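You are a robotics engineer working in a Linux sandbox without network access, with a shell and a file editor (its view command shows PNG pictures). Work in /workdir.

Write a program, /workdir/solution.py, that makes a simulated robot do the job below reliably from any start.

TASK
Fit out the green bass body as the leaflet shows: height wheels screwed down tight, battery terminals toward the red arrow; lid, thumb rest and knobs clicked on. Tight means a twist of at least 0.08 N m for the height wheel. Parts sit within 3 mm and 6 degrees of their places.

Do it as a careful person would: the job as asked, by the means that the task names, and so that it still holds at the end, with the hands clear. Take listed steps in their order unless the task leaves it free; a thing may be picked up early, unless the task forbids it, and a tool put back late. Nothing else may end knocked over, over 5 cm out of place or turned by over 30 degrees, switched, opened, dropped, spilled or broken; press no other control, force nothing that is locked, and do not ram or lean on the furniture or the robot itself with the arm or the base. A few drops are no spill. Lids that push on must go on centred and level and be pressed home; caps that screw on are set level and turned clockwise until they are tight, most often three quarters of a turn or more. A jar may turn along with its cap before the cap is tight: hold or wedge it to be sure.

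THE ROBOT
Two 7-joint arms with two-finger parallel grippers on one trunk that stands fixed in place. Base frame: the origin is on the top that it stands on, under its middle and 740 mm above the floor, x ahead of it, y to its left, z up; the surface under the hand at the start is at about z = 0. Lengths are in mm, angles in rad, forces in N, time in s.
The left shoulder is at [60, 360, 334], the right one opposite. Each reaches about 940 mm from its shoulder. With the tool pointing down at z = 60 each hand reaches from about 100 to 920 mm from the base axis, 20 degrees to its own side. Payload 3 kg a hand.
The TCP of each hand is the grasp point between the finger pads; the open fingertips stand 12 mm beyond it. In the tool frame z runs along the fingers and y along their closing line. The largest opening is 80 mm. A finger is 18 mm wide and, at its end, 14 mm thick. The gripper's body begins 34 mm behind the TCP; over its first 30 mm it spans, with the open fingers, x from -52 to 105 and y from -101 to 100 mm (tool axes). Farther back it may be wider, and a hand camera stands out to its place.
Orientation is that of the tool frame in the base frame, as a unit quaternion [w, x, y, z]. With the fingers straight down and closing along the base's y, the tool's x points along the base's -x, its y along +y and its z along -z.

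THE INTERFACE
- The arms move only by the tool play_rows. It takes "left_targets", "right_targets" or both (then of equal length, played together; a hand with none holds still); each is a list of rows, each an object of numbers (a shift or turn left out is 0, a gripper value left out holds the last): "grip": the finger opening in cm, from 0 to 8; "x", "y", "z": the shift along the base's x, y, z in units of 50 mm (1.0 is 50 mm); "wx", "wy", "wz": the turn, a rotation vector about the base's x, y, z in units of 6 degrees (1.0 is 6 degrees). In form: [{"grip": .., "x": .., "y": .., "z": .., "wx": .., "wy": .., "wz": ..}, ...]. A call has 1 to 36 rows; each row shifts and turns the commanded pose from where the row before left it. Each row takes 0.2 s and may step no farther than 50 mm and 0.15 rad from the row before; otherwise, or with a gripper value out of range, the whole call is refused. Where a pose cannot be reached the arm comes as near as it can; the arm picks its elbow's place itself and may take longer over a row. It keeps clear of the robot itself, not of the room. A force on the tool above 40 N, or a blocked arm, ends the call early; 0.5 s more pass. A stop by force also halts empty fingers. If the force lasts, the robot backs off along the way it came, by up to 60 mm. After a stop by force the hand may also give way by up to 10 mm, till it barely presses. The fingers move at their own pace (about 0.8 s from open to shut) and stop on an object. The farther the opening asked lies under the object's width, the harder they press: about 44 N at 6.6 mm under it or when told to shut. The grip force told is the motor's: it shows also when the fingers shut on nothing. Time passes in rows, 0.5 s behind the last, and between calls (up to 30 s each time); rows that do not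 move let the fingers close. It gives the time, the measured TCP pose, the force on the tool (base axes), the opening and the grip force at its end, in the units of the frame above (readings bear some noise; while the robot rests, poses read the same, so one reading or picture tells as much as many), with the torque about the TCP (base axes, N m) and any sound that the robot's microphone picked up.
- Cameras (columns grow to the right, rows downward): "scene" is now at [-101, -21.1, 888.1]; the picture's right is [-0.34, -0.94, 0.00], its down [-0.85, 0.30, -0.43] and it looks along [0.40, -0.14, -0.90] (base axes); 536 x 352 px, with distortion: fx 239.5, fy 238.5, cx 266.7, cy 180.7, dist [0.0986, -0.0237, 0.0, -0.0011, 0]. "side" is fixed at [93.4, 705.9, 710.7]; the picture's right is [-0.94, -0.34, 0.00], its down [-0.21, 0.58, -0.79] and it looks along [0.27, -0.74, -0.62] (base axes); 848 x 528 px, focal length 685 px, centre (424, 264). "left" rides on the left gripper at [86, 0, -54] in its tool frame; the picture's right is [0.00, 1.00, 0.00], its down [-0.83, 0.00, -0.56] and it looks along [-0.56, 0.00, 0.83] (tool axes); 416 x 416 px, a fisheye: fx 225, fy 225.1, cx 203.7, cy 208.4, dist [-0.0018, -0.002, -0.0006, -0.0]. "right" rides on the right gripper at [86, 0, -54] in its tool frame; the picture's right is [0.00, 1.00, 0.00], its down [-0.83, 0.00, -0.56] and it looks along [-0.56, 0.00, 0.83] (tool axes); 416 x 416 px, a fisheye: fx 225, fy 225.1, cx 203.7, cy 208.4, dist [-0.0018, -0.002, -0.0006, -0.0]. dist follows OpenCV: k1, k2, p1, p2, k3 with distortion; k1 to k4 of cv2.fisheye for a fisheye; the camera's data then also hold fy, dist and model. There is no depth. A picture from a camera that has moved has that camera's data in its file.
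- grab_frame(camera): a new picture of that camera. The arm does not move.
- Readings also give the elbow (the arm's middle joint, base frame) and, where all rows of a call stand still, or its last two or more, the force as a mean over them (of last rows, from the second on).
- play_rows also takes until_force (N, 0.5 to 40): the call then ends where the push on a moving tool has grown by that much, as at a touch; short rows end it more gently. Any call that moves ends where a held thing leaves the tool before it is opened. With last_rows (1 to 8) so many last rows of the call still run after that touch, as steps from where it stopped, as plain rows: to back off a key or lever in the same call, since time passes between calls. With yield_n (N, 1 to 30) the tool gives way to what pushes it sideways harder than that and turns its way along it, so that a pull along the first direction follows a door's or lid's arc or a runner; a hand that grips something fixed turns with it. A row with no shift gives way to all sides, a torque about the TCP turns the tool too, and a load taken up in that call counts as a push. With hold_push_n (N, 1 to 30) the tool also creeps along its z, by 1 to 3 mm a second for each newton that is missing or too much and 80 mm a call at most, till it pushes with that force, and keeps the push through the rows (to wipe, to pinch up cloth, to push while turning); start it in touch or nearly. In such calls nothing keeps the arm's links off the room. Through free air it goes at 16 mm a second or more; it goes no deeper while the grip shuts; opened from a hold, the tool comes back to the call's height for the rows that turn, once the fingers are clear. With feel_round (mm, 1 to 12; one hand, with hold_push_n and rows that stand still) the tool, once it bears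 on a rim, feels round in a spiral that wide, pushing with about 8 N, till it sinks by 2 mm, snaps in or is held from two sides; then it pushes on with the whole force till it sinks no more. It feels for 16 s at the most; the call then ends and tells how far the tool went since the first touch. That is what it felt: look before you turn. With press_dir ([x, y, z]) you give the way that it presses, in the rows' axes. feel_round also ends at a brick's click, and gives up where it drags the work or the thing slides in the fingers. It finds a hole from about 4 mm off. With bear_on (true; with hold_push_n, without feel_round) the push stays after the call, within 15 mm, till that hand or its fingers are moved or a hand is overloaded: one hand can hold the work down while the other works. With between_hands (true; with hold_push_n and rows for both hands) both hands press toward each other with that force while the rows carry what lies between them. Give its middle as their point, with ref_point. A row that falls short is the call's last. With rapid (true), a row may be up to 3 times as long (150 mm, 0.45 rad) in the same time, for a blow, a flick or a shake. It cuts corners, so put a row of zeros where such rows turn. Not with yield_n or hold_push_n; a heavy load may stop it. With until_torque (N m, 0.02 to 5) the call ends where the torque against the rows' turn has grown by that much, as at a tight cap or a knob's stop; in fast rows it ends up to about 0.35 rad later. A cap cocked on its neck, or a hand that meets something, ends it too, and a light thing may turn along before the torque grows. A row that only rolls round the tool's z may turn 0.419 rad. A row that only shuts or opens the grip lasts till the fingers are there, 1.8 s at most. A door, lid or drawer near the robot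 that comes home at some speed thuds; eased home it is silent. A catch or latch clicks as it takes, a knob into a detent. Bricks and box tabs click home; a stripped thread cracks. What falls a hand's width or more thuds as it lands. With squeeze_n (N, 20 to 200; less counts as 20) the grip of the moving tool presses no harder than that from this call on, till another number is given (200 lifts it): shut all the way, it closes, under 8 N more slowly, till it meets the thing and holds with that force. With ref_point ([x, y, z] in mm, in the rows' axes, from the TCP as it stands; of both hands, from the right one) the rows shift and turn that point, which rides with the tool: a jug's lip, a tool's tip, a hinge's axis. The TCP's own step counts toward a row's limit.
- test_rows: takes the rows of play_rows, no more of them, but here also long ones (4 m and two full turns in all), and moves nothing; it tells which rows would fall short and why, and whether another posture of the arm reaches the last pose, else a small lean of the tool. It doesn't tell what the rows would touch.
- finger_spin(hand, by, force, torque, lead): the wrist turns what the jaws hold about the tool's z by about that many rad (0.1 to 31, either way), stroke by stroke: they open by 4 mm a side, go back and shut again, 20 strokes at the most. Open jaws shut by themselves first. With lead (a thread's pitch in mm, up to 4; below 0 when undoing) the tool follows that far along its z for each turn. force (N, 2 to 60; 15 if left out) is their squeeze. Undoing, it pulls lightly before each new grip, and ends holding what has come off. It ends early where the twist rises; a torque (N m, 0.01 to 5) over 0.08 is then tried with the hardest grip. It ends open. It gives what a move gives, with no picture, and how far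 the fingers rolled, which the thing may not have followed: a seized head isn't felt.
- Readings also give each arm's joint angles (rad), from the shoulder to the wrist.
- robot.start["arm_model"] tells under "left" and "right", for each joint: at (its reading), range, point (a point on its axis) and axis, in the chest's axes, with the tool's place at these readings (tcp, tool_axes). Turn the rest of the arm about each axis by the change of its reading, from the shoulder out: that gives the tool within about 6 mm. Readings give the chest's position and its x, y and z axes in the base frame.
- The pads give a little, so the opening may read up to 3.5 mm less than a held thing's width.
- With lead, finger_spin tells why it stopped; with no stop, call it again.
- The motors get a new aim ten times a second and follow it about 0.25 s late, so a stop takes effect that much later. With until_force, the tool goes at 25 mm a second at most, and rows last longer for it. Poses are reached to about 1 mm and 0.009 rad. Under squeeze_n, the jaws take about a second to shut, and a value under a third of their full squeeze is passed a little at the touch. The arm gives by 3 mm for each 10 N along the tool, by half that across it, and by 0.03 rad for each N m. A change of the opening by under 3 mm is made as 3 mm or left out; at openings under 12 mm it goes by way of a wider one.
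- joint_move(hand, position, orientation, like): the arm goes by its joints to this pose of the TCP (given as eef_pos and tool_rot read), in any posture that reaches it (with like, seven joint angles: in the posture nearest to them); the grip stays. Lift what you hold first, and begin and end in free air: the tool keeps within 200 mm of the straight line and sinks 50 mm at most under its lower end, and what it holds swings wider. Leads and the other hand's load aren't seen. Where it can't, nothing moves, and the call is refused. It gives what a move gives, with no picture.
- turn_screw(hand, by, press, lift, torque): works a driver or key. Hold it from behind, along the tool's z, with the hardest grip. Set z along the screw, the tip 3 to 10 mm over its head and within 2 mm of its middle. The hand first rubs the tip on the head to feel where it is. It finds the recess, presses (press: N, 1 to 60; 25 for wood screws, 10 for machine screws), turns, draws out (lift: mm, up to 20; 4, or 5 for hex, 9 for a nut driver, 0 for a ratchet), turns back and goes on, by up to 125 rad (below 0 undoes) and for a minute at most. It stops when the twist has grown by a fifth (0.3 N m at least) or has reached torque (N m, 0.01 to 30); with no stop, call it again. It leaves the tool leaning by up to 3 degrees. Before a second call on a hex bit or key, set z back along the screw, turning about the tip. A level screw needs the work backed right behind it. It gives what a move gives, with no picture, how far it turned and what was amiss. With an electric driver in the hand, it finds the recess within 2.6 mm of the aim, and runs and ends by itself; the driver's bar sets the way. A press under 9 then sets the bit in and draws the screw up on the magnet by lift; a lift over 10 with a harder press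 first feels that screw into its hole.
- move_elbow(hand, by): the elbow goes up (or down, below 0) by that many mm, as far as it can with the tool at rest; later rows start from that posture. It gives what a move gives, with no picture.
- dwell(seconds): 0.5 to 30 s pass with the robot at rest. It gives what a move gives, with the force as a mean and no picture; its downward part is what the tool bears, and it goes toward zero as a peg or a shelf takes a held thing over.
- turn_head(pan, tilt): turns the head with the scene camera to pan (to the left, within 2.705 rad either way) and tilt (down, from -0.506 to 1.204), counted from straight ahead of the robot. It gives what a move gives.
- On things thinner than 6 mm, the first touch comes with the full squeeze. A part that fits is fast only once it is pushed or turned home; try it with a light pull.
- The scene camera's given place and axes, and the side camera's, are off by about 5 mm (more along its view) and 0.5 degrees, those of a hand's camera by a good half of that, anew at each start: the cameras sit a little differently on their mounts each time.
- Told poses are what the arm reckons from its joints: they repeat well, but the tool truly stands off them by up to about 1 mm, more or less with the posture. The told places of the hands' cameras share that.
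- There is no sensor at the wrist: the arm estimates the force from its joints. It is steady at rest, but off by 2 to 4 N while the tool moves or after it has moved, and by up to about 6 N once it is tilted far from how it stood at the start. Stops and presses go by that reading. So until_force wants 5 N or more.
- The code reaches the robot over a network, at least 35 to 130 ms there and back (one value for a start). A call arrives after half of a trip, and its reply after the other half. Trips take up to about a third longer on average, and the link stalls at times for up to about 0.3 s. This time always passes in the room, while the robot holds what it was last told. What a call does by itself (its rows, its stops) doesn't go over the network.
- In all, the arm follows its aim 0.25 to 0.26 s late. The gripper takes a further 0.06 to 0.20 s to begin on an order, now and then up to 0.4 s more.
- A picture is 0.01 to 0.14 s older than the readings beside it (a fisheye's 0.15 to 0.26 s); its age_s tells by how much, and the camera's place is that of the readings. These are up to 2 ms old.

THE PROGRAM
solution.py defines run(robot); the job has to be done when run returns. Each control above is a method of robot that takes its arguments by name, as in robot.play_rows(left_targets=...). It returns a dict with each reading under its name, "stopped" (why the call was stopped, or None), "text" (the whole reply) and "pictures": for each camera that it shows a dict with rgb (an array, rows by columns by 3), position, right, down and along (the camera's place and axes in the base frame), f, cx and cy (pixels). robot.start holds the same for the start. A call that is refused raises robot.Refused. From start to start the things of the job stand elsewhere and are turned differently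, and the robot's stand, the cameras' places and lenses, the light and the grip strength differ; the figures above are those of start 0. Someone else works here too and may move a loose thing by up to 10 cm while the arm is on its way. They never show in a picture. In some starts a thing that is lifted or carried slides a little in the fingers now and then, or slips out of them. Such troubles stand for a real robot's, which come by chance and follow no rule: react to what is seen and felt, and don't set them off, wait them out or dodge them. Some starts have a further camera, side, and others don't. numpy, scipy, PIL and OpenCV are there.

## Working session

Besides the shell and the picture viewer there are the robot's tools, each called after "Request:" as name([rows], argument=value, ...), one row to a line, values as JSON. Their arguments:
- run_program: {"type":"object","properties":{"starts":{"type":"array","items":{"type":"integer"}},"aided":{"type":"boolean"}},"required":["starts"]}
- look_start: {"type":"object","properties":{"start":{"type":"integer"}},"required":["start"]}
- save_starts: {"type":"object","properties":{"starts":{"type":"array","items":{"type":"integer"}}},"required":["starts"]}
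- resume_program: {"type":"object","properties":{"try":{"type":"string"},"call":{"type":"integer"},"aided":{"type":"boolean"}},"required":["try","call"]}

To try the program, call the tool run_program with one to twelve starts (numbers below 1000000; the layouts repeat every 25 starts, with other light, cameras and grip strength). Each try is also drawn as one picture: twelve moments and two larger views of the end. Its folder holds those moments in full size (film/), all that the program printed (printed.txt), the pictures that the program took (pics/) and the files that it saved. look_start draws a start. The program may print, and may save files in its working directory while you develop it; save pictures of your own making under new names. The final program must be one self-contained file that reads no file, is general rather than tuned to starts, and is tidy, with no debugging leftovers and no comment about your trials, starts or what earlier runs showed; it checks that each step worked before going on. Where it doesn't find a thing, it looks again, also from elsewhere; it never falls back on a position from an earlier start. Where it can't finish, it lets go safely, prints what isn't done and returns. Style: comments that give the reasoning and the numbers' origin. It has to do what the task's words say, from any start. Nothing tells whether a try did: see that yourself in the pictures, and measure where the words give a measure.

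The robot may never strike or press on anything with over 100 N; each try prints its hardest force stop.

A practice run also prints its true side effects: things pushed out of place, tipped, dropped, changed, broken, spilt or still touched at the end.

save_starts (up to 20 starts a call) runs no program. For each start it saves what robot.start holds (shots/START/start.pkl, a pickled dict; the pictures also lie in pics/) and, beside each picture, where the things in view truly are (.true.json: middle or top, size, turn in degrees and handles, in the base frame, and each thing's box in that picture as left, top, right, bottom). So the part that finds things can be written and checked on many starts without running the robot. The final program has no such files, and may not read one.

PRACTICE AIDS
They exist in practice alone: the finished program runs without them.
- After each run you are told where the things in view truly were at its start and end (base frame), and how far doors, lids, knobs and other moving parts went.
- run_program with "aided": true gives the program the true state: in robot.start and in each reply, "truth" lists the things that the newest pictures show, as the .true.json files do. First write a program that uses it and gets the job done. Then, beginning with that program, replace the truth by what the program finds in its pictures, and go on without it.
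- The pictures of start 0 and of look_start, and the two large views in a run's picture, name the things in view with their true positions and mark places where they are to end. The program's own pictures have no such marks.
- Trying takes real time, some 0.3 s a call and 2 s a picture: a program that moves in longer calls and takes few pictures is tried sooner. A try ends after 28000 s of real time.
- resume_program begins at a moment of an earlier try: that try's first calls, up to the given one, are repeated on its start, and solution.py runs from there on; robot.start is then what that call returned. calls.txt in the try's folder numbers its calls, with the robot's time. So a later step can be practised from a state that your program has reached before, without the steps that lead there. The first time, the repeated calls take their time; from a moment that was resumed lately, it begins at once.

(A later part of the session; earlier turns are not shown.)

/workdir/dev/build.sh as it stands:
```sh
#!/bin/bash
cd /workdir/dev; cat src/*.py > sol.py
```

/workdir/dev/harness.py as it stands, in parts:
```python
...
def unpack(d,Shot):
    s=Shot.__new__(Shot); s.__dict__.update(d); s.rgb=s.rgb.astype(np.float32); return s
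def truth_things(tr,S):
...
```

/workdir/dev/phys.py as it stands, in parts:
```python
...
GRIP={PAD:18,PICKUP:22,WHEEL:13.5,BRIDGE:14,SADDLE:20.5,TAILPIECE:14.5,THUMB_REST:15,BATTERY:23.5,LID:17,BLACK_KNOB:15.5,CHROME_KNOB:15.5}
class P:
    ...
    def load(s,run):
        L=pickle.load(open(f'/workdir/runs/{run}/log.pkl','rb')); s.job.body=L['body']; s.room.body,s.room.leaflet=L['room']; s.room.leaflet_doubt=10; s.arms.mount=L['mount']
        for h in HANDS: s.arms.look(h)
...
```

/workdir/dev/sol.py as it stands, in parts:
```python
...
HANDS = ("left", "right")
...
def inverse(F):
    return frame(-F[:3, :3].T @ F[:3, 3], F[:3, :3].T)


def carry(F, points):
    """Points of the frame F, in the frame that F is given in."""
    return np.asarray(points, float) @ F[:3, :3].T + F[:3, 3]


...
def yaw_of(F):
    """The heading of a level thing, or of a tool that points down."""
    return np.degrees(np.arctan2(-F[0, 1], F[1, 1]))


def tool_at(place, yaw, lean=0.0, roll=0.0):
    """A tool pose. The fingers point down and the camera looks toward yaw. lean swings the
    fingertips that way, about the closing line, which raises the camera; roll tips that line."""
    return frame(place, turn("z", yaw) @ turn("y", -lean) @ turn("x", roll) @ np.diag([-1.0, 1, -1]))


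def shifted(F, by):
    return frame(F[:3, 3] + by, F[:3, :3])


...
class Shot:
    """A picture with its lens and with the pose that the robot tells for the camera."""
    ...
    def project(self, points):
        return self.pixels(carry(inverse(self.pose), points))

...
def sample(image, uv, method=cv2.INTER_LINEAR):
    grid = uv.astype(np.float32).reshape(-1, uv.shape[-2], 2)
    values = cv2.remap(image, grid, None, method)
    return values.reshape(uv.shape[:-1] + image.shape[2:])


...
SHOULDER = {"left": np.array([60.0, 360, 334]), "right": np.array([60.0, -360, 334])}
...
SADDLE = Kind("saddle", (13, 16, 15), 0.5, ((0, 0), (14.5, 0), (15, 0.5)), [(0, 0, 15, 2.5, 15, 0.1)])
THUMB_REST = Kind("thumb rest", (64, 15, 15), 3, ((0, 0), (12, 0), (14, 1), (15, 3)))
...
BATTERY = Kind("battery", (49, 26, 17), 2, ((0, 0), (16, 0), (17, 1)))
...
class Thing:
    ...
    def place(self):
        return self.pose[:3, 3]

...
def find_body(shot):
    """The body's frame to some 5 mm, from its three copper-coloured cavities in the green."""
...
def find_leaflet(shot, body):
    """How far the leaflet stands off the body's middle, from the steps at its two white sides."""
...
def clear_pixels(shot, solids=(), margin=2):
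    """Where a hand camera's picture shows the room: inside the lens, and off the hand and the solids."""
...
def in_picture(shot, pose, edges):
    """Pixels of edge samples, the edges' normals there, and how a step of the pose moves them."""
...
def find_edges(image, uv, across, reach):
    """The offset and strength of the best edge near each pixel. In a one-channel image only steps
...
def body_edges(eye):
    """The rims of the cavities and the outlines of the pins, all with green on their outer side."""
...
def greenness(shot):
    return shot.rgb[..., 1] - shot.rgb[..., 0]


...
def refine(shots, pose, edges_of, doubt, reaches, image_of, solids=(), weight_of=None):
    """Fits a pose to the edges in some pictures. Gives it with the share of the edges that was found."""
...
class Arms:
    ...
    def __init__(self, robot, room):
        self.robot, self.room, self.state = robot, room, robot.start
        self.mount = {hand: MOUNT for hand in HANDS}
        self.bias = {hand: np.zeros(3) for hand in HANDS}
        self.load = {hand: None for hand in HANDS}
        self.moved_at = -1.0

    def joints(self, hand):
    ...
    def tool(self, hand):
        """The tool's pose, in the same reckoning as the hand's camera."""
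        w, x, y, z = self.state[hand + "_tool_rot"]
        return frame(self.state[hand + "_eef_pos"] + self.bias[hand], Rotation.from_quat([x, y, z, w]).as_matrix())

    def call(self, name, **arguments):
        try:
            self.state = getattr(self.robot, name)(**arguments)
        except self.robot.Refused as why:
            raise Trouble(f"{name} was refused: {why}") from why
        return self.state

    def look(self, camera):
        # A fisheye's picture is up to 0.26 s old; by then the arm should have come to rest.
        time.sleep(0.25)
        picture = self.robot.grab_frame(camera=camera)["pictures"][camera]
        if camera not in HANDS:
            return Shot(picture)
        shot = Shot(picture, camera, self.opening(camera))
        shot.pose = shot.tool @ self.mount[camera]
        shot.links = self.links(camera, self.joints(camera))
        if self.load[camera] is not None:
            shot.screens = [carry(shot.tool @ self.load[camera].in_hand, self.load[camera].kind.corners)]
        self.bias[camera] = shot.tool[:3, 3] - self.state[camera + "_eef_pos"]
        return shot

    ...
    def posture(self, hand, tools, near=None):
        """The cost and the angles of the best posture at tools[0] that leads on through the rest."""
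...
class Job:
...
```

```bash
cd /workdir; sed -n '49,62p' runs/008_start1/printed.txt | cut -c1-900; grep -n "finger_spin" runs/008_start1/spy.txt | cut -c1-900
cat > dev/showfit.py <<'E'
import sys,pickle; sys.path.insert(0,'/workdir/dev')
import sol
from sol import *
from harness import *
KIND={k.name:k for k in sol.__dict__.values() if isinstance(k,Kind)}
def overlay(shot,pose,edges,centre,half=60,zoom=4,solids=(),image=None):
    uv,across,_=in_picture(shot,pose,edges); c=shot.project(np.array([centre]))[0]
    M=np.array([[-zoom,0,zoom*(half+c[0])],[0,-zoom,zoom*(half+c[1])]])
    im=cv2.warpAffine(shot.rgb,M,(2*half*zoom,2*half*zoom),flags=cv2.INTER_CUBIC)
    im=np.clip(255*(np.maximum(im,0)/np.percentile(im,99.5))**.8,0,255).astype(np.uint8)
    clear=clear_pixels(shot,solids); ok=sample(clear,uv,cv2.INTER_NEAREST)>0
    off,st=find_edges(shot.rgb if image is None else image,uv,across,2)
    for u,o,f,t in zip(uv,ok,off,st):
        if o:
            p=M@np.r_[u,1]; cv2.circle(im,(int(p[0]*8),int(p[1]*8)),10,(0,255,0) if abs(f)<.5 and t>4 else (255,0,255),-1,cv2.LINE_AA,shift=3)
    return im
def sheet(ims,n=4,path='/tmp/a.png'):
    ims=list(ims)
    while len(ims)%n: ims.append(ims[0]*0)
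    cv2.imwrite(path,np.vstack([np.hstack(ims[i:i+n]) for i in range(0,len(ims),n)])[...,::-1])
E
cat > /tmp/t.py <<'E'
import sys; sys.path.insert(0,'/workdir/dev')
from showfit import *
L=pickle.load(open('/workdir/runs/008_start1/log.pkl','rb'))
ims=[]
for tag,d,kind,pose in L['log']:
    if tag in('seat','hoverb'):
        s=unpack(d,Shot); B=L['body'][s.hand]
        B2,q=refine([s],B,body_edges,(2,2,.3,1e-3,1e-3,.01),(4,3,2,2),greenness)
        B3,q3=refine([s],B,body_edges,(2,2,2,1e-2,1e-2,.01),(4,3,2,2),greenness)
        print(tag,s.hand,s.tool[:3,3],round(yaw_of(s.tool)),(inverse(B)@B2)[:3,3],round(yaw_of(inverse(B)@B2),2),round(q,2),(inverse(B)@B3)[:3,3],np.degrees(Rotation.from_matrix((inverse(B)@B3)[:3,:3]).as_rotvec()),round(q3,2))
        ims.append(overlay(s,B2,body_edges(carry(inverse(B2),s.eye)),carry(s.pose,[0,-15,100]),150,2,image=greenness(s)))
sheet(ims[:9],3)
E
python3 /tmp/t.py
```

```text
142 t=200.6 finger_spin {'hand': 'left', 'by': 31, 'force': 15, 'torque': 0.15, 'lead': 1.0} -> pos [370.9, -2.3, 60.1] F [-1.1, 0.7, 0.5] w 35.0 g 0.0 left_mean force: [-1.17, 0.74, 0.76] | right_mean force: [1.56, -0.51, -0.11] | fingers rolled: 19.024 | strokes: 7
[ 45.64 120.89  48.07] {'name': 'height wheel', 'centre': [371.0, -3.0, 50.0], 'size': [22.0, 22.0, 8.0], 'yaw': 50.0, 'tilt': 0, 'foot_top_z': [46.0, 54.0]}
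144 t=268.6 finger_spin {'hand': 'left', 'by': 31, 'force': 15, 'torque': 0.15, 'lead': 1.0} -> pos [370.8, -2.7, 61.2] F [-0.8, -1.5, 0.1] w 34.8 g 0.1 left_mean force: [-0.9, -1.49, 0.18] | right_mean force: [1.59, -0.44, -0.24] | fingers rolled: 7.749 | strokes: 8 | stopped: the twist at the wrist rose to the torque asked for
[ 44.99 120.72  49.01] {'name': 'height wheel', 'centre': [371.0, -3.0, 49.0], 'size': [22.0, 22.0, 8.0], 'yaw': 64.0, 'tilt': 0, 'foot_top_z': [45.0, 53.0]}
  truth height wheel [ 45.78 120.44  49.06] 64.0 0 [45.0, 53.0]
THUMB
  fit thumb rest [-0.24 -0.44  0.1 ] 0.01 0.53
  fit thumb rest [ 0.52 -0.48  0.15] -0.11 0.5
  fit thumb rest [ 0.33 -0.45  0.38] -0.04 0.56
  grip 14.4 32.0 [-0.9, -0.6, -0.2]
  held closed [-0.42  0.09  0.03] -0.05 0.37 w 14.4
  held lifted [-0.25 -0.03 -0.02] 0.11 0.42 w 14.4
  body [-1.01  0.15  0.06] 0.65 tool yaw -90
  held hover [-0.55  0.17  0.02] -0.05 0.31 w 14.4
142:142 t=200.6 finger_spin {'hand': 'left', 'by': 31, 'force': 15, 'torque': 0.15, 'lead': 1.0} -> pos [370.9, -2.3, 60.1] F [-1.1, 0.7, 0.5] w 35.0 g 0.0 left_mean force: [-1.17, 0.74, 0.76] | right_mean force: [1.56, -0.51, -0.11] | fingers rolled: 19.024 | strokes: 7
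144:144 t=268.6 finger_spin {'hand': 'left', 'by': 31, 'force': 15, 'torque': 0.15, 'lead': 1.0} -> pos [370.8, -2.7, 61.2] F [-0.8, -1.5, 0.1] w 34.8 g 0.1 left_mean force: [-0.9, -1.49, 0.18] | right_mean force: [1.59, -0.44, -0.24] | fingers rolled: 7.749 | strokes: 8 | stopped: the twist at the wrist rose to the torque asked for
seat right [386.6  -71.54 122.04] 0 [-0.59 -0.29 -0.17] -0.44 0.92 [-0.53 -0.3  -0.23] [ 0.06 -0.15 -0.44] 0.92
hoverb right [327.14 -71.82  67.04] 0 [-0.13  0.17  0.29] 0.01 0.77 [-0.2   0.19  0.32] [0.15 0.05 0.03] 0.77
seat right [386.5  -72.18 122.42] 0 [ 1.09 -0.23  0.57] 0.09 0.92 [ 1.16 -0.24  0.55] [ 0.05 -0.17  0.09] 0.92
hoverb right [325.91 -71.55  69.44] 0 [-0.1   0.21  0.32] 0.01 0.77 [-0.1   0.2   0.33] [ 0.08 -0.02  0.03] 0.78
seat right [430.23  41.05 122.1 ] 90 [ 0.08 -0.44  0.11] 0.05 0.64 [ 0.23 -0.36 -0.24] [ 0.07 -0.37 -0.  ] 0.64
hoverb right [430.2  -18.85  67.39] 90 [-0.23 -0.11  0.28] 0.09 0.43 [-0.25  0.2   0.01] [ 0.39 -0.    0.07] 0.43
seat left [371.13 -63.32 122.23] -90 [-0.27  0.22  0.1 ] -0.05 0.5 [-0.09  0.34  0.15] [ 0.15 -0.28 -0.07] 0.5
hoverb left [371.79  -2.14  82.3 ] -90 [-0.92  0.04  0.27] -0.09 0.48 [-0.97  0.24  0.27] [ 0.21  0.13 -0.09] 0.48
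seat left [ 402.63 -184.58  120.89] -90 [ 0.16  0.57 -0.21] 0.03 0.72 [-0.06  0.19 -0.79] [-0.38  0.12  0.1 ] 0.73
hoverb left [ 403.18 -124.66   70.02] -90 [-0.07  0.11  0.18] 0.22 0.48 [0.03 0.27 0.33] [ 0.09 -0.08  0.17] 0.48
seat left [227.04 -26.4  122.29] -91 [-1.23 -0.34  0.09] -0.05 0.49 [-1.45 -0.42  0.08] [-0.03  0.23 -0.05] 0.49
hoverb left [226.77  33.26  77.65] -91 [-1.69 -0.46  0.43] -0.14 0.51 [-2.04 -0.49  0.55] [-0.06  0.35 -0.18] 0.52
seat left [384.79  -2.87 122.59] 0 [-0.66  0.46  0.41] -0.02 0.5 [-0.7   0.45  0.49] [-0.06  0.03 -0.03] 0.5
hoverb left [324.36  -2.6   84.14] 0 [-0.71 -0.01  0.47] 0.08 0.44 [-0.78  0.04  0.49] [0.15 0.1  0.12] 0.45
```

View /tmp/a.png

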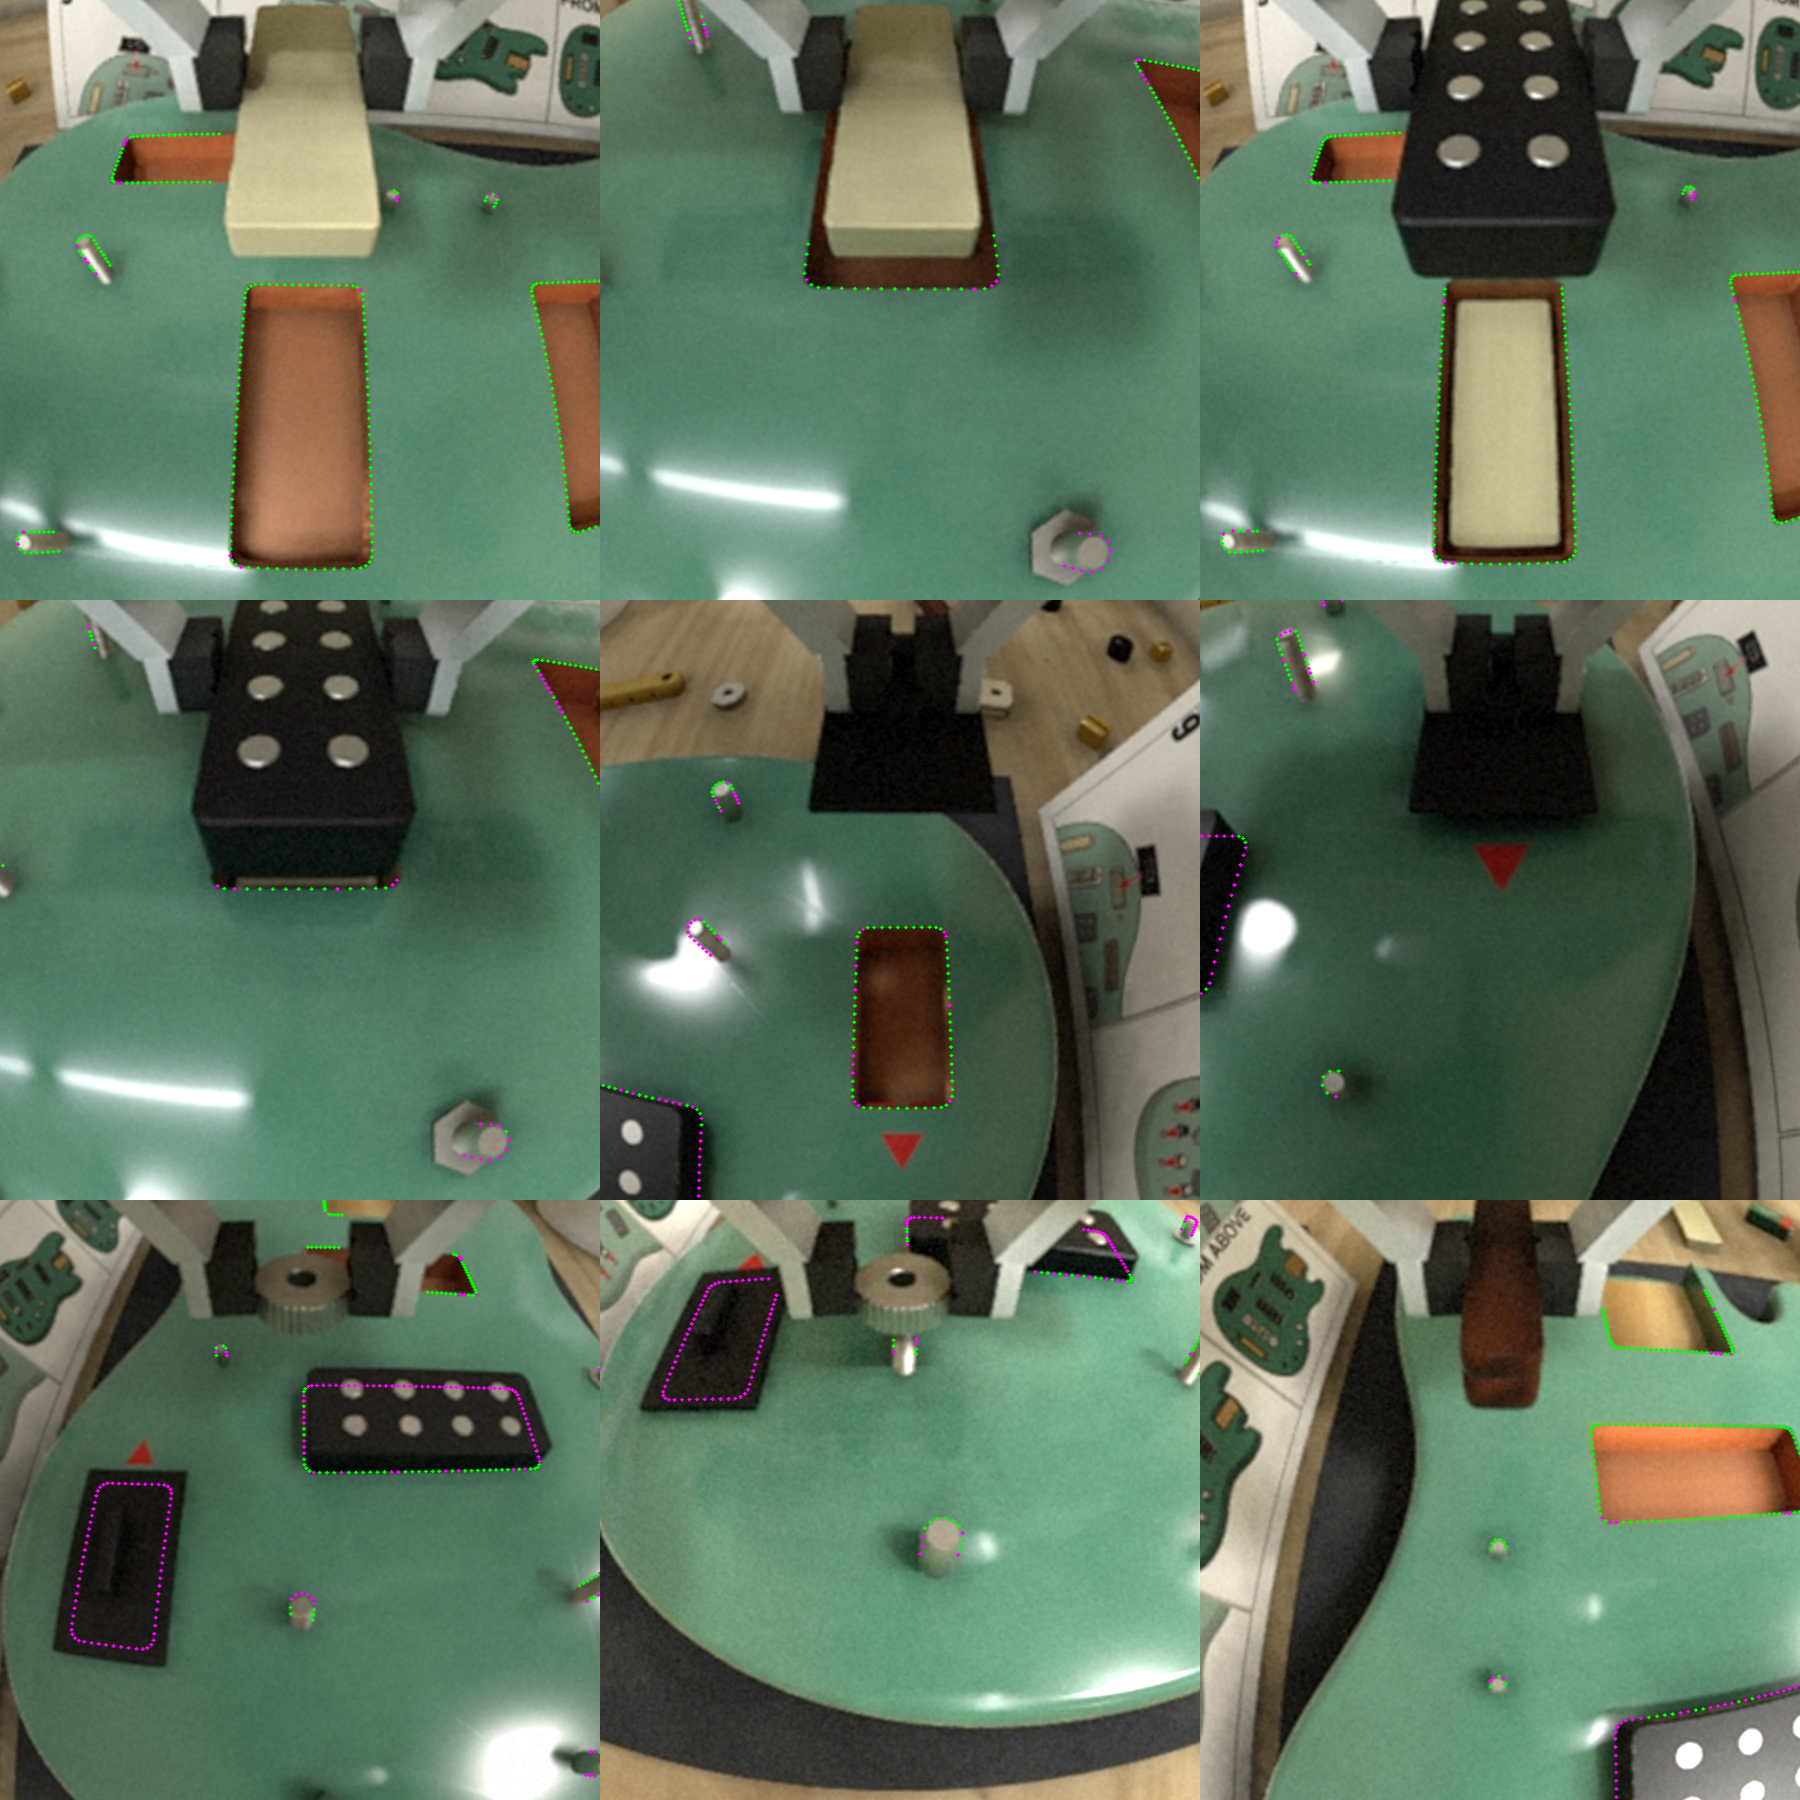

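```bash
cd /workdir/dev; python3 - <<'E'
s=open('src/40_move.py').read()
s=s.replace('''        # A fisheye's picture is up to 0.26 s old; by then the arm should have come to rest.
        time.sleep(0.25)
''','''        # A fisheye's picture is up to 0.26 s old, and the arm sways for a moment after a move.
        self.call("dwell", seconds=0.6)
''')
s=s.replace("        self.moved_at = -1.0\n","")
open('src/40_move.py','w').write(s)
E
./build.sh
cat > offline.py <<'E'
import sys,pickle,json,glob; sys.path.insert(0,'/workdir/dev')
import sol
from sol import *
from harness import *
class Fake:
    class Refused(Exception): pass
    def __init__(s,start): s.start=start
def layout(k):
    st=pickle.load(open(f'/workdir/shots/{k}/start.pkl','rb')); job=Job(Fake(st)); shot=Shot(st['pictures']['scene'])
    job.room.body=find_body(shot)[1]; job.room.leaflet=find_leaflet(shot,job.room.body)[1]; job.room.leaflet_doubt=10
    st['left_joint angles']=[-0.61,-0.71,0.0,2.7,-0.0,1.15,0.11]; st['right_joint angles']=[0,-0.71,0.0,2.7,-0.0,1.15,0.11]
    job.room.things=truth_things(json.load(open(f'/workdir/shots/{k}/pics/000_scene.true.json'))['things'],sol)
    return job
E
cat > /tmp/t.py <<'E'
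import sys; sys.path.insert(0,'/workdir/dev')
from offline import *
from phys import GRIP
for k in range(12):
    job=layout(k); a=job.arms; print('layout',k,job.room.body[:2,3],len(job.room.things))
    for th in job.room.things:
        def opts(leans,alt):
            out=[]
            for h in HANDS:
                for dy in (range(0,360,30) if th.kind.round else (0,180,90,270) if alt and th.kind in(SADDLE,BATTERY,THUMB_REST) else (0,180)):
                    for lean in leans:
                        yaw=yaw_of(th.pose)+dy; g=tool_at(th.place+[0,0,GRIP[th.kind]+1],yaw,lean)
                        c,j=a.posture(h,[shifted(g,[0,0,45]),g])
                        if np.isfinite(c): out.append((round(c,1),h[0],dy,lean,'F' if abs(j[4])>1.8 else ''))
            return sorted(out)
        v=opts([0],False)
        own='l' if th.place[1]>0 else 'r'
        if not v or v[0][0]>1 or v[0][1]!=own:
            r=[round(np.hypot(*(th.place[:2]-SHOULDER[h][:2]))) for h in HANDS]
            print('  ',th.kind.name,th.place[:2],'r',min(r),'vert',[tuple(map(str,x)) for x in v[:2]],'lean',[' '.join(map(str,x)) for x in opts([-25,-12,0,12,25,38],True)[:3]])
E
time python3 /tmp/t.py
```

```text
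layout 0 [ 332. -174.] 16
   pad [ 111. -560.] r 206 vert [('1.2', 'r', '0', '0', 'F'), ('1.2', 'r', '180', '0', 'F')] lean ['0.4 r 0 38 ', '0.8 r 0 12 F', '0.8 r 180 -12 F']
   pad [ 393. -483.] r 355 vert [('1.1', 'r', '0', '0', ''), ('1.4', 'r', '180', '0', '')] lean ['1.1 r 0 0 ', '1.2 r 0 -12 ', '1.3 r 180 12 ']
   bridge [311. 108.] r 356 vert [] lean []
   saddle [178. 139.] r 251 vert [('0.0', 'r', '0', '0', ''), ('0.0', 'r', '180', '0', '')] lean ['0.0 r 0 0 ', '0.0 r 90 -25 ', '0.0 r 90 -12 ']
   saddle [222. 207.] r 223 vert [('0.0', 'r', '0', '0', ''), ('0.0', 'r', '180', '0', '')] lean ['0.0 r 0 -12 ', '0.0 r 0 0 ', '0.0 r 0 12 ']
   tailpiece [322. 199.] r 308 vert [('0.0', 'r', '0', '0', ''), ('0.0', 'r', '180', '0', '')] lean ['0.0 l 0 12 ', '0.0 l 0 25 ', '0.0 l 0 38 ']
   height wheel [133. 272.] r 114 vert [] lean ['0.1 r 60 12 ', '0.1 r 60 25 ', '0.1 r 90 12 ']
   lid [ 221. -481.] r 201 vert [('1.2', 'r', '180', '0', 'F'), ('1.5', 'r', '0', '0', 'F')] lean ['0.6 r 180 38 ', '0.8 r 0 -12 F', '0.8 r 180 12 F']
layout 1 [ 330. -128.] 16
   pad [ 239. -439.] r 196 vert [('1.4', 'r', '0', '0', 'F'), ('1.6', 'r', '180', '0', 'F')] lean ['0.6 l 0 -12 ', '0.8 r 0 12 F', '0.8 r 180 -12 F']
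   pickup [ 598. -404.] r 540 vert [] lean []
   saddle [644. 250.] r 594 vert [] lean ['0.0 l 90 12 ', '0.0 r 90 25 ', '0.1 l 90 0 ']
   saddle [544. 142.] r 531 vert [] lean ['0.3 l 90 12 ', '0.3 l 90 25 ', '0.3 r 90 12 ']
   saddle [113.  83.] r 282 vert [] lean ['1.1 r 270 -12 ', '1.5 r 270 0 ', '1.6 l 270 12 ']
   saddle [369. 303.] r 314 vert [('0.0', 'r', '0', '0', ''), ('0.0', 'r', '180', '0', '')] lean ['0.0 l 0 12 ', '0.0 l 0 25 ', '0.0 l 0 38 ']
   tailpiece [226. 195.] r 234 vert [('0.3', 'r', '0', '0', ''), ('0.3', 'r', '180', '0', '')] lean ['0.3 r 0 -12 ', '0.3 r 0 0 ', '0.3 r 180 0 ']
   battery [ 143. -466.] r 135 vert [] lean ['1.2 r 0 12 F', '1.5 r 0 25 F']
   height wheel [ 63. -55.] r 305 vert [] lean ['0.6 l 0 25 ', '0.7 l 0 38 ', '1.6 r 0 25 F']
   height wheel [317. 180.] r 314 vert [('0.0', 'r', '60', '0', ''), ('0.0', 'r', '150', '0', '')] lean ['0.0 r 0 -25 ', '0.0 r 0 -12 ', '0.0 r 30 -25 ']
layout 2 [380.  76.] 16
   pickup [ 240. -315.] r 186 vert [('0.0', 'l', '0', '0', ''), ('0.0', 'l', '180', '0', '')] lean ['0.0 l 0 -12 ', '0.0 l 0 0 ', '0.0 l 0 12 ']
   pad [ 264. -218.] r 249 vert [('1.1', 'l', '0', '0', ''), ('1.1', 'l', '180', '0', '')] lean ['1.1 l 0 0 ', '1.1 l 180 0 ', '1.2 l 0 -12 ']
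   pickup [ 671. -286.] r 615 vert [] lean []
   tailpiece [119. 195.] r 175 vert [('0.0', 'r', '180', '0', ''), ('1.3', 'l', '180', '0', 'F')] lean ['0.0 r 180 0 ', '0.1 r 180 12 ', '0.7 r 0 -25 ']
   battery [ 466. -231.] r 426 vert [('0.3', 'l', '0', '0', ''), ('0.3', 'l', '180', '0', '')] lean ['0.0 l 90 12 ', '0.0 l 270 -12 ', '0.1 l 90 0 ']
   height wheel [640. 370.] r 580 vert [] lean ['0.2 l 120 38 ', '0.3 l 120 25 ', '0.7 l 120 12 ']
   lid [ 123. -186.] r 185 vert [('2.2', 'l', '0', '0', ''), ('2.2', 'l', '180', '0', '')] lean ['0.7 l 180 38 ', '1.2 l 0 -25 ', '1.2 l 180 25 ']
   thumb rest [691. 384.] r 631 vert [] lean []
layout 3 [ 342. -174.] 16
   pad [ 608. -469.] r 559 vert [] lean []
   pad [ 310. -517.] r 295 vert [('1.1', 'r', '0', '0', 'F'), ('1.1', 'r', '180', '0', 'F')] lean ['0.2 r 0 -12 ', '0.2 r 180 12 ', '0.3 r 0 -25 ']
   pickup [  84. -484.] r 126 vert [] lean []
   saddle [321. 317.] r 265 vert [('0.0', 'r', '0', '0', ''), ('0.0', 'r', '180', '0', '')] lean ['0.0 l 0 25 ', '0.0 l 0 38 ', '0.0 l 180 -25 ']
   saddle [211. 194.] r 224 vert [('0.0', 'r', '0', '0', ''), ('0.0', 'r', '180', '0', '')] lean ['0.0 r 0 -25 ', '0.0 r 0 -12 ', '0.0 r 0 0 ']
   black knob [372. 232.] r 337 vert [('0.0', 'r', '0', '0', ''), ('0.0', 'r', '30', '0', '')] lean ['0.0 l 0 12 ', '0.0 l 0 25 ', '0.0 l 0 38 ']
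layout 4 [ 286. -134.] 16
   pad [ 408. -430.] r 355 vert [('1.1', 'r', '0', '0', ''), ('1.1', 'r', '180', '0', '')] lean ['0.8 r 0 -25 ', '0.8 r 180 25 ', '0.8 r 180 38 ']
   pad [ 305. -467.] r 267 vert [('1.1', 'r', '0', '0', 'F'), ('1.1', 'r', '180', '0', 'F')] lean ['0.0 r 180 38 ', '0.1 r 0 -25 ', '0.1 r 180 25 ']
   pickup [ 128. -509.] r 164 vert [('1.8', 'r', '0', '0', 'F')] lean ['1.1 r 0 12 F', '1.8 r 0 0 F', '2.1 r 0 38 ']
   bridge [399. 158.] r 395 vert [] lean []
   saddle [283. 315.] r 227 vert [('0.0', 'r', '0', '0', ''), ('0.0', 'r', '180', '0', '')] lean ['0.0 l 0 38 ', '0.0 r 0 -12 ', '0.0 r 0 0 ']
   saddle [ 64. 117.] r 243 vert [('2.5', 'r', '180', '0', ''), ('3.0', 'l', '180', '0', '')] lean ['1.3 r 90 25 ', '1.3 r 270 -25 ', '1.6 l 180 12 F']
   saddle [246. 164.] r 270 vert [('0.0', 'r', '180', '0', ''), ('0.2', 'r', '0', '0', '')] lean ['0.0 r 0 -25 ', '0.0 r 0 -12 ', '0.0 r 180 -12 ']
   saddle [320. 357.] r 260 vert [('0.0', 'r', '0', '0', ''), ('0.0', 'r', '180', '0', '')] lean ['0.0 l 270 38 ', '0.0 r 0 -25 ', '0.0 r 0 -12 ']
   battery [ 186. -618.] r 287 vert [('1.5', 'r', '0', '0', 'F'), ('1.5', 'r', '180', '0', 'F')] lean ['0.1 r 0 12 ', '0.1 r 180 -12 ', '0.3 r 90 38 ']
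   height wheel [229. 217.] r 221 vert [('0.0', 'r', '0', '0', ''), ('0.0', 'r', '30', '0', '')] lean ['0.0 l 90 38 ', '0.0 r 0 -25 ', '0.0 r 0 -12 ']
   height wheel [231. 280.] r 189 vert [('0.0', 'r', '150', '0', ''), ('0.0', 'r', '240', '0', '')] lean ['0.0 r 30 -12 ', '0.0 r 60 -12 ', '0.0 r 120 -25 ']
   black knob [295. 212.] r 278 vert [('0.0', 'r', '0', '0', ''), ('0.0', 'r', '30', '0', '')] lean ['0.0 l 60 25 ', '0.0 l 60 38 ', '0.0 l 90 25 ']
layout 5 [370.  82.] 16
   pad [ 146. -248.] r 141 vert [] lean []
   pad [ 346. -261.] r 303 vert [('0.0', 'l', '0', '0', ''), ('0.0', 'l', '180', '0', '')] lean ['0.0 l 0 -25 ', '0.0 l 0 -12 ', '0.0 l 0 0 ']
   saddle [197. 492.] r 190 vert [('1.3', 'l', '0', '0', 'F'), ('2.6', 'l', '180', '0', 'F')] lean ['0.1 l 0 38 ', '0.8 l 90 -12 F', '0.8 l 270 12 F']
   saddle [230. 513.] r 229 vert [('1.1', 'l', '0', '0', 'F'), ('1.1', 'l', '180', '0', 'F')] lean ['0.1 l 180 38 ', '0.3 l 270 38 ', '0.4 l 0 -25 ']
   battery [ 564. -213.] r 525 vert [] lean ['0.2 l 270 25 ', '0.3 l 90 -25 ', '0.3 l 270 12 ']
   height wheel [293. 399.] r 236 vert [('0.2', 'r', '0', '0', ''), ('0.2', 'r', '150', '0', '')] lean ['0.0 r 0 -25 ', '0.0 r 0 -12 ', '0.0 r 60 -12 ']
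   lid [ 317. -418.] r 263 vert [('1.1', 'r', '0', '0', 'F'), ('1.1', 'r', '180', '0', 'F')] lean ['0.1 r 0 -25 ', '0.1 r 180 25 ', '0.2 r 180 38 ']
   thumb rest [686. 432.] r 630 vert [] lean ['0.2 l 90 12 ', '0.2 l 90 25 ', '0.2 l 90 38 ']
layout 6 [380.  78.] 16
   pad [ 194. -225.] r 190 vert [('1.7', 'l', '0', '0', ''), ('1.7', 'l', '180', '0', '')] lean ['1.2 l 0 38 ', '1.4 l 0 25 ', '1.4 l 180 -25 ']
   pickup [ 514. -236.] r 471 vert [('0.7', 'l', '0', '0', ''), ('0.7', 'l', '180', '0', '')] lean ['0.2 r 0 25 ', '0.2 r 180 -25 ', '0.4 l 0 12 ']
   pad [ 346. -226.] r 316 vert [('1.1', 'l', '0', '0', ''), ('1.1', 'l', '180', '0', '')] lean ['1.1 l 0 0 ', '1.1 l 180 0 ', '1.2 l 0 -12 ']
   bridge [431. 349.] r 371 vert [] lean []
   saddle [290. 366.] r 230 vert [('0.1', 'r', '0', '0', ''), ('0.2', 'r', '180', '0', '')] lean ['0.1 r 0 0 ', '0.2 r 0 -12 ', '0.2 r 180 0 ']
   saddle [287. 400.] r 230 vert [('0.4', 'r', '0', '0', ''), ('0.5', 'r', '180', '0', '')] lean ['0.1 r 0 -25 ', '0.1 r 0 -12 ', '0.4 l 270 38 ']
   saddle [214. 471.] r 190 vert [('1.7', 'l', '0', '0', 'F'), ('1.7', 'l', '180', '0', 'F')] lean ['0.2 l 270 38 ', '0.8 l 0 -12 F', '0.8 l 180 12 F']
   battery [ 278. -319.] r 222 vert [('0.0', 'l', '180', '0', ''), ('1.2', 'r', '0', '0', 'F')] lean ['0.0 l 0 -12 ', '0.0 l 90 -12 ', '0.0 l 90 0 ']
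   height wheel [316. 327.] r 258 vert [('0.1', 'r', '180', '0', ''), ('0.5', 'r', '0', '0', '')] lean ['0.0 r 0 -12 ', '0.0 r 180 12 ', '0.1 r 180 0 ']
   lid [ 367. -368.] r 307 vert [('0.0', 'l', '0', '0', ''), ('0.0', 'l', '180', '0', '')] lean ['0.0 l 0 0 ', '0.0 l 0 12 ', '0.0 l 0 25 ']
layout 7 [ 314. -172.] 16
   pickup [  98. -501.] r 146 vert [] lean []
   bridge [401. 116.] r 419 vert [] lean []
   saddle [269. 293.] r 219 vert [('0.0', 'r', '0', '0', ''), ('0.4', 'r', '180', '0', '')] lean ['0.0 r 0 -12 ', '0.0 r 0 0 ', '0.0 r 0 12 ']
   saddle [603.  90.] r 606 vert [] lean []
   battery [ 125. -654.] r 301 vert [('1.4', 'r', '0', '0', 'F'), ('1.4', 'r', '180', '0', 'F')] lean ['0.1 r 0 12 ', '0.1 r 180 -12 ', '0.3 r 90 -12 ']
   height wheel [102. -16.] r 347 vert [] lean []
   height wheel [181. 174.] r 222 vert [('0.0', 'r', '0', '0', ''), ('0.0', 'r', '30', '0', '')] lean ['0.0 r 0 -12 ', '0.0 r 0 0 ', '0.0 r 30 -12 ']
   lid [ 604. -513.] r 565 vert [] lean ['1.4 r 180 38 ', '2.6 r 0 -25 ', '2.6 r 180 25 ']
   thumb rest [241. 131.] r 292 vert [('0.2', 'r', '0', '0', ''), ('0.3', 'r', '180', '0', '')] lean ['0.0 r 180 -25 ', '0.0 r 180 -12 ', '0.1 r 0 -12 ']
   black knob [300. 125.] r 336 vert [('0.0', 'r', '150', '0', ''), ('0.1', 'l', '150', '0', '')] lean ['0.0 l 180 -25 ', '0.0 r 0 -25 ', '0.0 r 0 -12 ']
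layout 8 [ 378. -128.] 16
   pad [ 379. -417.] r 324 vert [('1.2', 'r', '0', '0', ''), ('1.2', 'r', '180', '0', '')] lean ['1.2 r 0 -12 ', '1.2 r 0 0 ', '1.2 r 180 0 ']
   pickup [ 647. -577.] r 626 vert [] lean ['1.0 r 0 -25 ', '1.0 r 180 25 ', '1.4 r 180 38 ']
   pad [ 254. -501.] r 240 vert [('1.1', 'r', '0', '0', 'F'), ('1.1', 'r', '180', '0', 'F')] lean ['0.0 r 180 38 ', '0.5 r 0 -25 ', '0.5 r 180 25 ']
   saddle [283. 264.] r 243 vert [('0.0', 'r', '0', '0', ''), ('0.0', 'r', '180', '0', '')] lean ['0.0 l 90 38 ', '0.0 r 0 -25 ', '0.0 r 0 -12 ']
   saddle [325. 247.] r 288 vert [('0.0', 'r', '0', '0', ''), ('0.0', 'r', '180', '0', '')] lean ['0.0 l 270 38 ', '0.0 r 0 -12 ', '0.0 r 0 0 ']
   saddle [267. 187.] r 270 vert [('0.0', 'r', '0', '0', ''), ('0.5', 'r', '180', '0', '')] lean ['0.0 r 0 -25 ', '0.0 r 0 -12 ', '0.0 r 0 0 ']
   battery [ 164. -444.] r 134 vert [] lean ['1.1 r 90 12 F', '1.6 r 90 25 F']
layout 9 [372.  74.] 16
   pad [ 242. -304.] r 190 vert [('0.4', 'l', '0', '0', ''), ('0.4', 'l', '180', '0', '')] lean ['0.0 l 0 -25 ', '0.0 l 0 -12 ', '0.0 l 180 12 ']
   pickup [ 529. -219.] r 490 vert [('0.3', 'l', '0', '0', ''), ('0.3', 'l', '180', '0', '')] lean ['0.3 l 0 0 ', '0.3 l 180 0 ', '0.3 r 0 0 ']
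   pad [ 397. -320.] r 339 vert [('0.0', 'l', '0', '0', ''), ('0.0', 'l', '180', '0', '')] lean ['0.0 l 0 -25 ', '0.0 l 0 -12 ', '0.0 l 0 0 ']
   pickup [ 654. -238.] r 606 vert [] lean []
   saddle [204. 374.] r 145 vert [] lean ['1.3 r 270 25 ', '1.9 l 270 12 F', '2.6 r 270 12 ']
   saddle [574. 316.] r 516 vert [] lean ['0.7 l 90 12 ', '0.7 l 90 25 ', '0.7 l 90 38 ']
   battery [101. -11.] r 351 vert [] lean ['2.9 l 180 12 ', '3.6 r 180 12 F']
   lid [ 146. -102.] r 272 vert [('0.8', 'l', '180', '0', ''), ('1.8', 'r', '180', '0', 'F')] lean ['0.7 l 180 -12 ', '0.8 l 180 0 ', '1.0 r 180 -25 ']
   black knob [361. 365.] r 301 vert [('0.0', 'r', '150', '0', ''), ('0.2', 'r', '180', '0', '')] lean ['0.0 r 150 -12 ', '0.0 r 150 0 ', '0.1 l 150 25 ']
layout 10 [ 334. -174.] 16
   pad [ 141. -568.] r 223 vert [('1.1', 'r', '0', '0', 'F'), ('1.1', 'r', '180', '0', 'F')] lean ['0.1 r 180 38 ', '0.9 r 0 -12 F', '0.9 r 180 12 F']
   pickup [ 221. -458.] r 188 vert [('2.1', 'r', '180', '0', 'F')] lean ['2.0 r 180 12 F', '2.1 r 180 0 F', '2.5 r 0 -12 F']
   bridge [632. 257.] r 581 vert [] lean []
   saddle [175. 280.] r 140 vert [] lean ['0.0 r 90 0 ', '0.0 r 90 12 ', '0.1 r 90 25 ']
   saddle [183. 235.] r 175 vert [('0.1', 'r', '0', '0', ''), ('0.1', 'r', '180', '0', '')] lean ['0.0 r 0 12 ', '0.0 r 0 25 ', '0.0 r 90 0 ']
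   saddle [596.  88.] r 601 vert [] lean ['1.0 l 0 38 ', '1.1 r 0 38 ']
   tailpiece [376. 302.] r 321 vert [('0.0', 'r', '180', '0', ''), ('0.2', 'l', '0', '0', '')] lean ['0.0 r 180 -12 ', '0.0 r 180 0 ', '0.0 r 180 12 ']
   battery [  49. -216.] r 144 vert [('0.2', 'l', '0', '0', '')] lean ['0.0 l 0 12 ', '0.2 l 0 0 ', '0.4 l 0 25 ']
   height wheel [221. 166.] r 252 vert [('0.0', 'r', '0', '0', ''), ('0.0', 'r', '60', '0', '')] lean ['0.0 r 0 0 ', '0.0 r 0 12 ', '0.0 r 0 25 ']
   thumb rest [136. 143.] r 230 vert [('0.3', 'r', '0', '0', ''), ('0.3', 'r', '180', '0', '')] lean ['0.0 r 270 -12 ', '0.1 r 0 12 ', '0.1 r 90 12 ']
layout 11 [ 268. -122.] 16
   pad [ 196. -437.] r 156 vert [('2.6', 'r', '180', '0', 'F')] lean ['2.0 r 180 12 F', '2.6 r 180 0 F']
   pickup [ 558. -551.] r 533 vert [] lean ['2.3 r 0 38 ']
   saddle [465. 114.] r 474 vert [] lean ['0.9 l 270 0 ', '0.9 r 270 0 ', '1.0 l 270 12 ']
   saddle [267. 309.] r 213 vert [('0.0', 'r', '0', '0', ''), ('0.0', 'r', '180', '0', '')] lean ['0.0 l 270 38 ', '0.0 r 0 -25 ', '0.0 r 0 -12 ']
   saddle [560. 116.] r 556 vert [] lean []
   saddle [613. 150.] r 592 vert [] lean []
   tailpiece [352. 365.] r 292 vert [('0.0', 'r', '0', '0', ''), ('0.0', 'r', '180', '0', '')] lean ['0.0 l 0 -25 ', '0.0 l 180 25 ', '0.0 l 180 38 ']
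   height wheel [243. 201.] r 242 vert [('0.0', 'r', '30', '0', ''), ('0.0', 'r', '120', '0', '')] lean ['0.0 r 0 -25 ', '0.0 r 0 -12 ', '0.0 r 30 -25 ']
   height wheel [307. 235.] r 277 vert [('0.0', 'r', '30', '0', ''), ('0.0', 'r', '60', '0', '')] lean ['0.0 l 30 -25 ', '0.0 l 210 25 ', '0.0 l 210 38 ']
   thumb rest [189. 238.] r 178 vert [] lean ['0.0 r 90 0 ', '0.0 r 90 12 ', '0.1 r 90 25 ']
real	0m31.546s
user	0m31.193s
sys	0m0.240s
```

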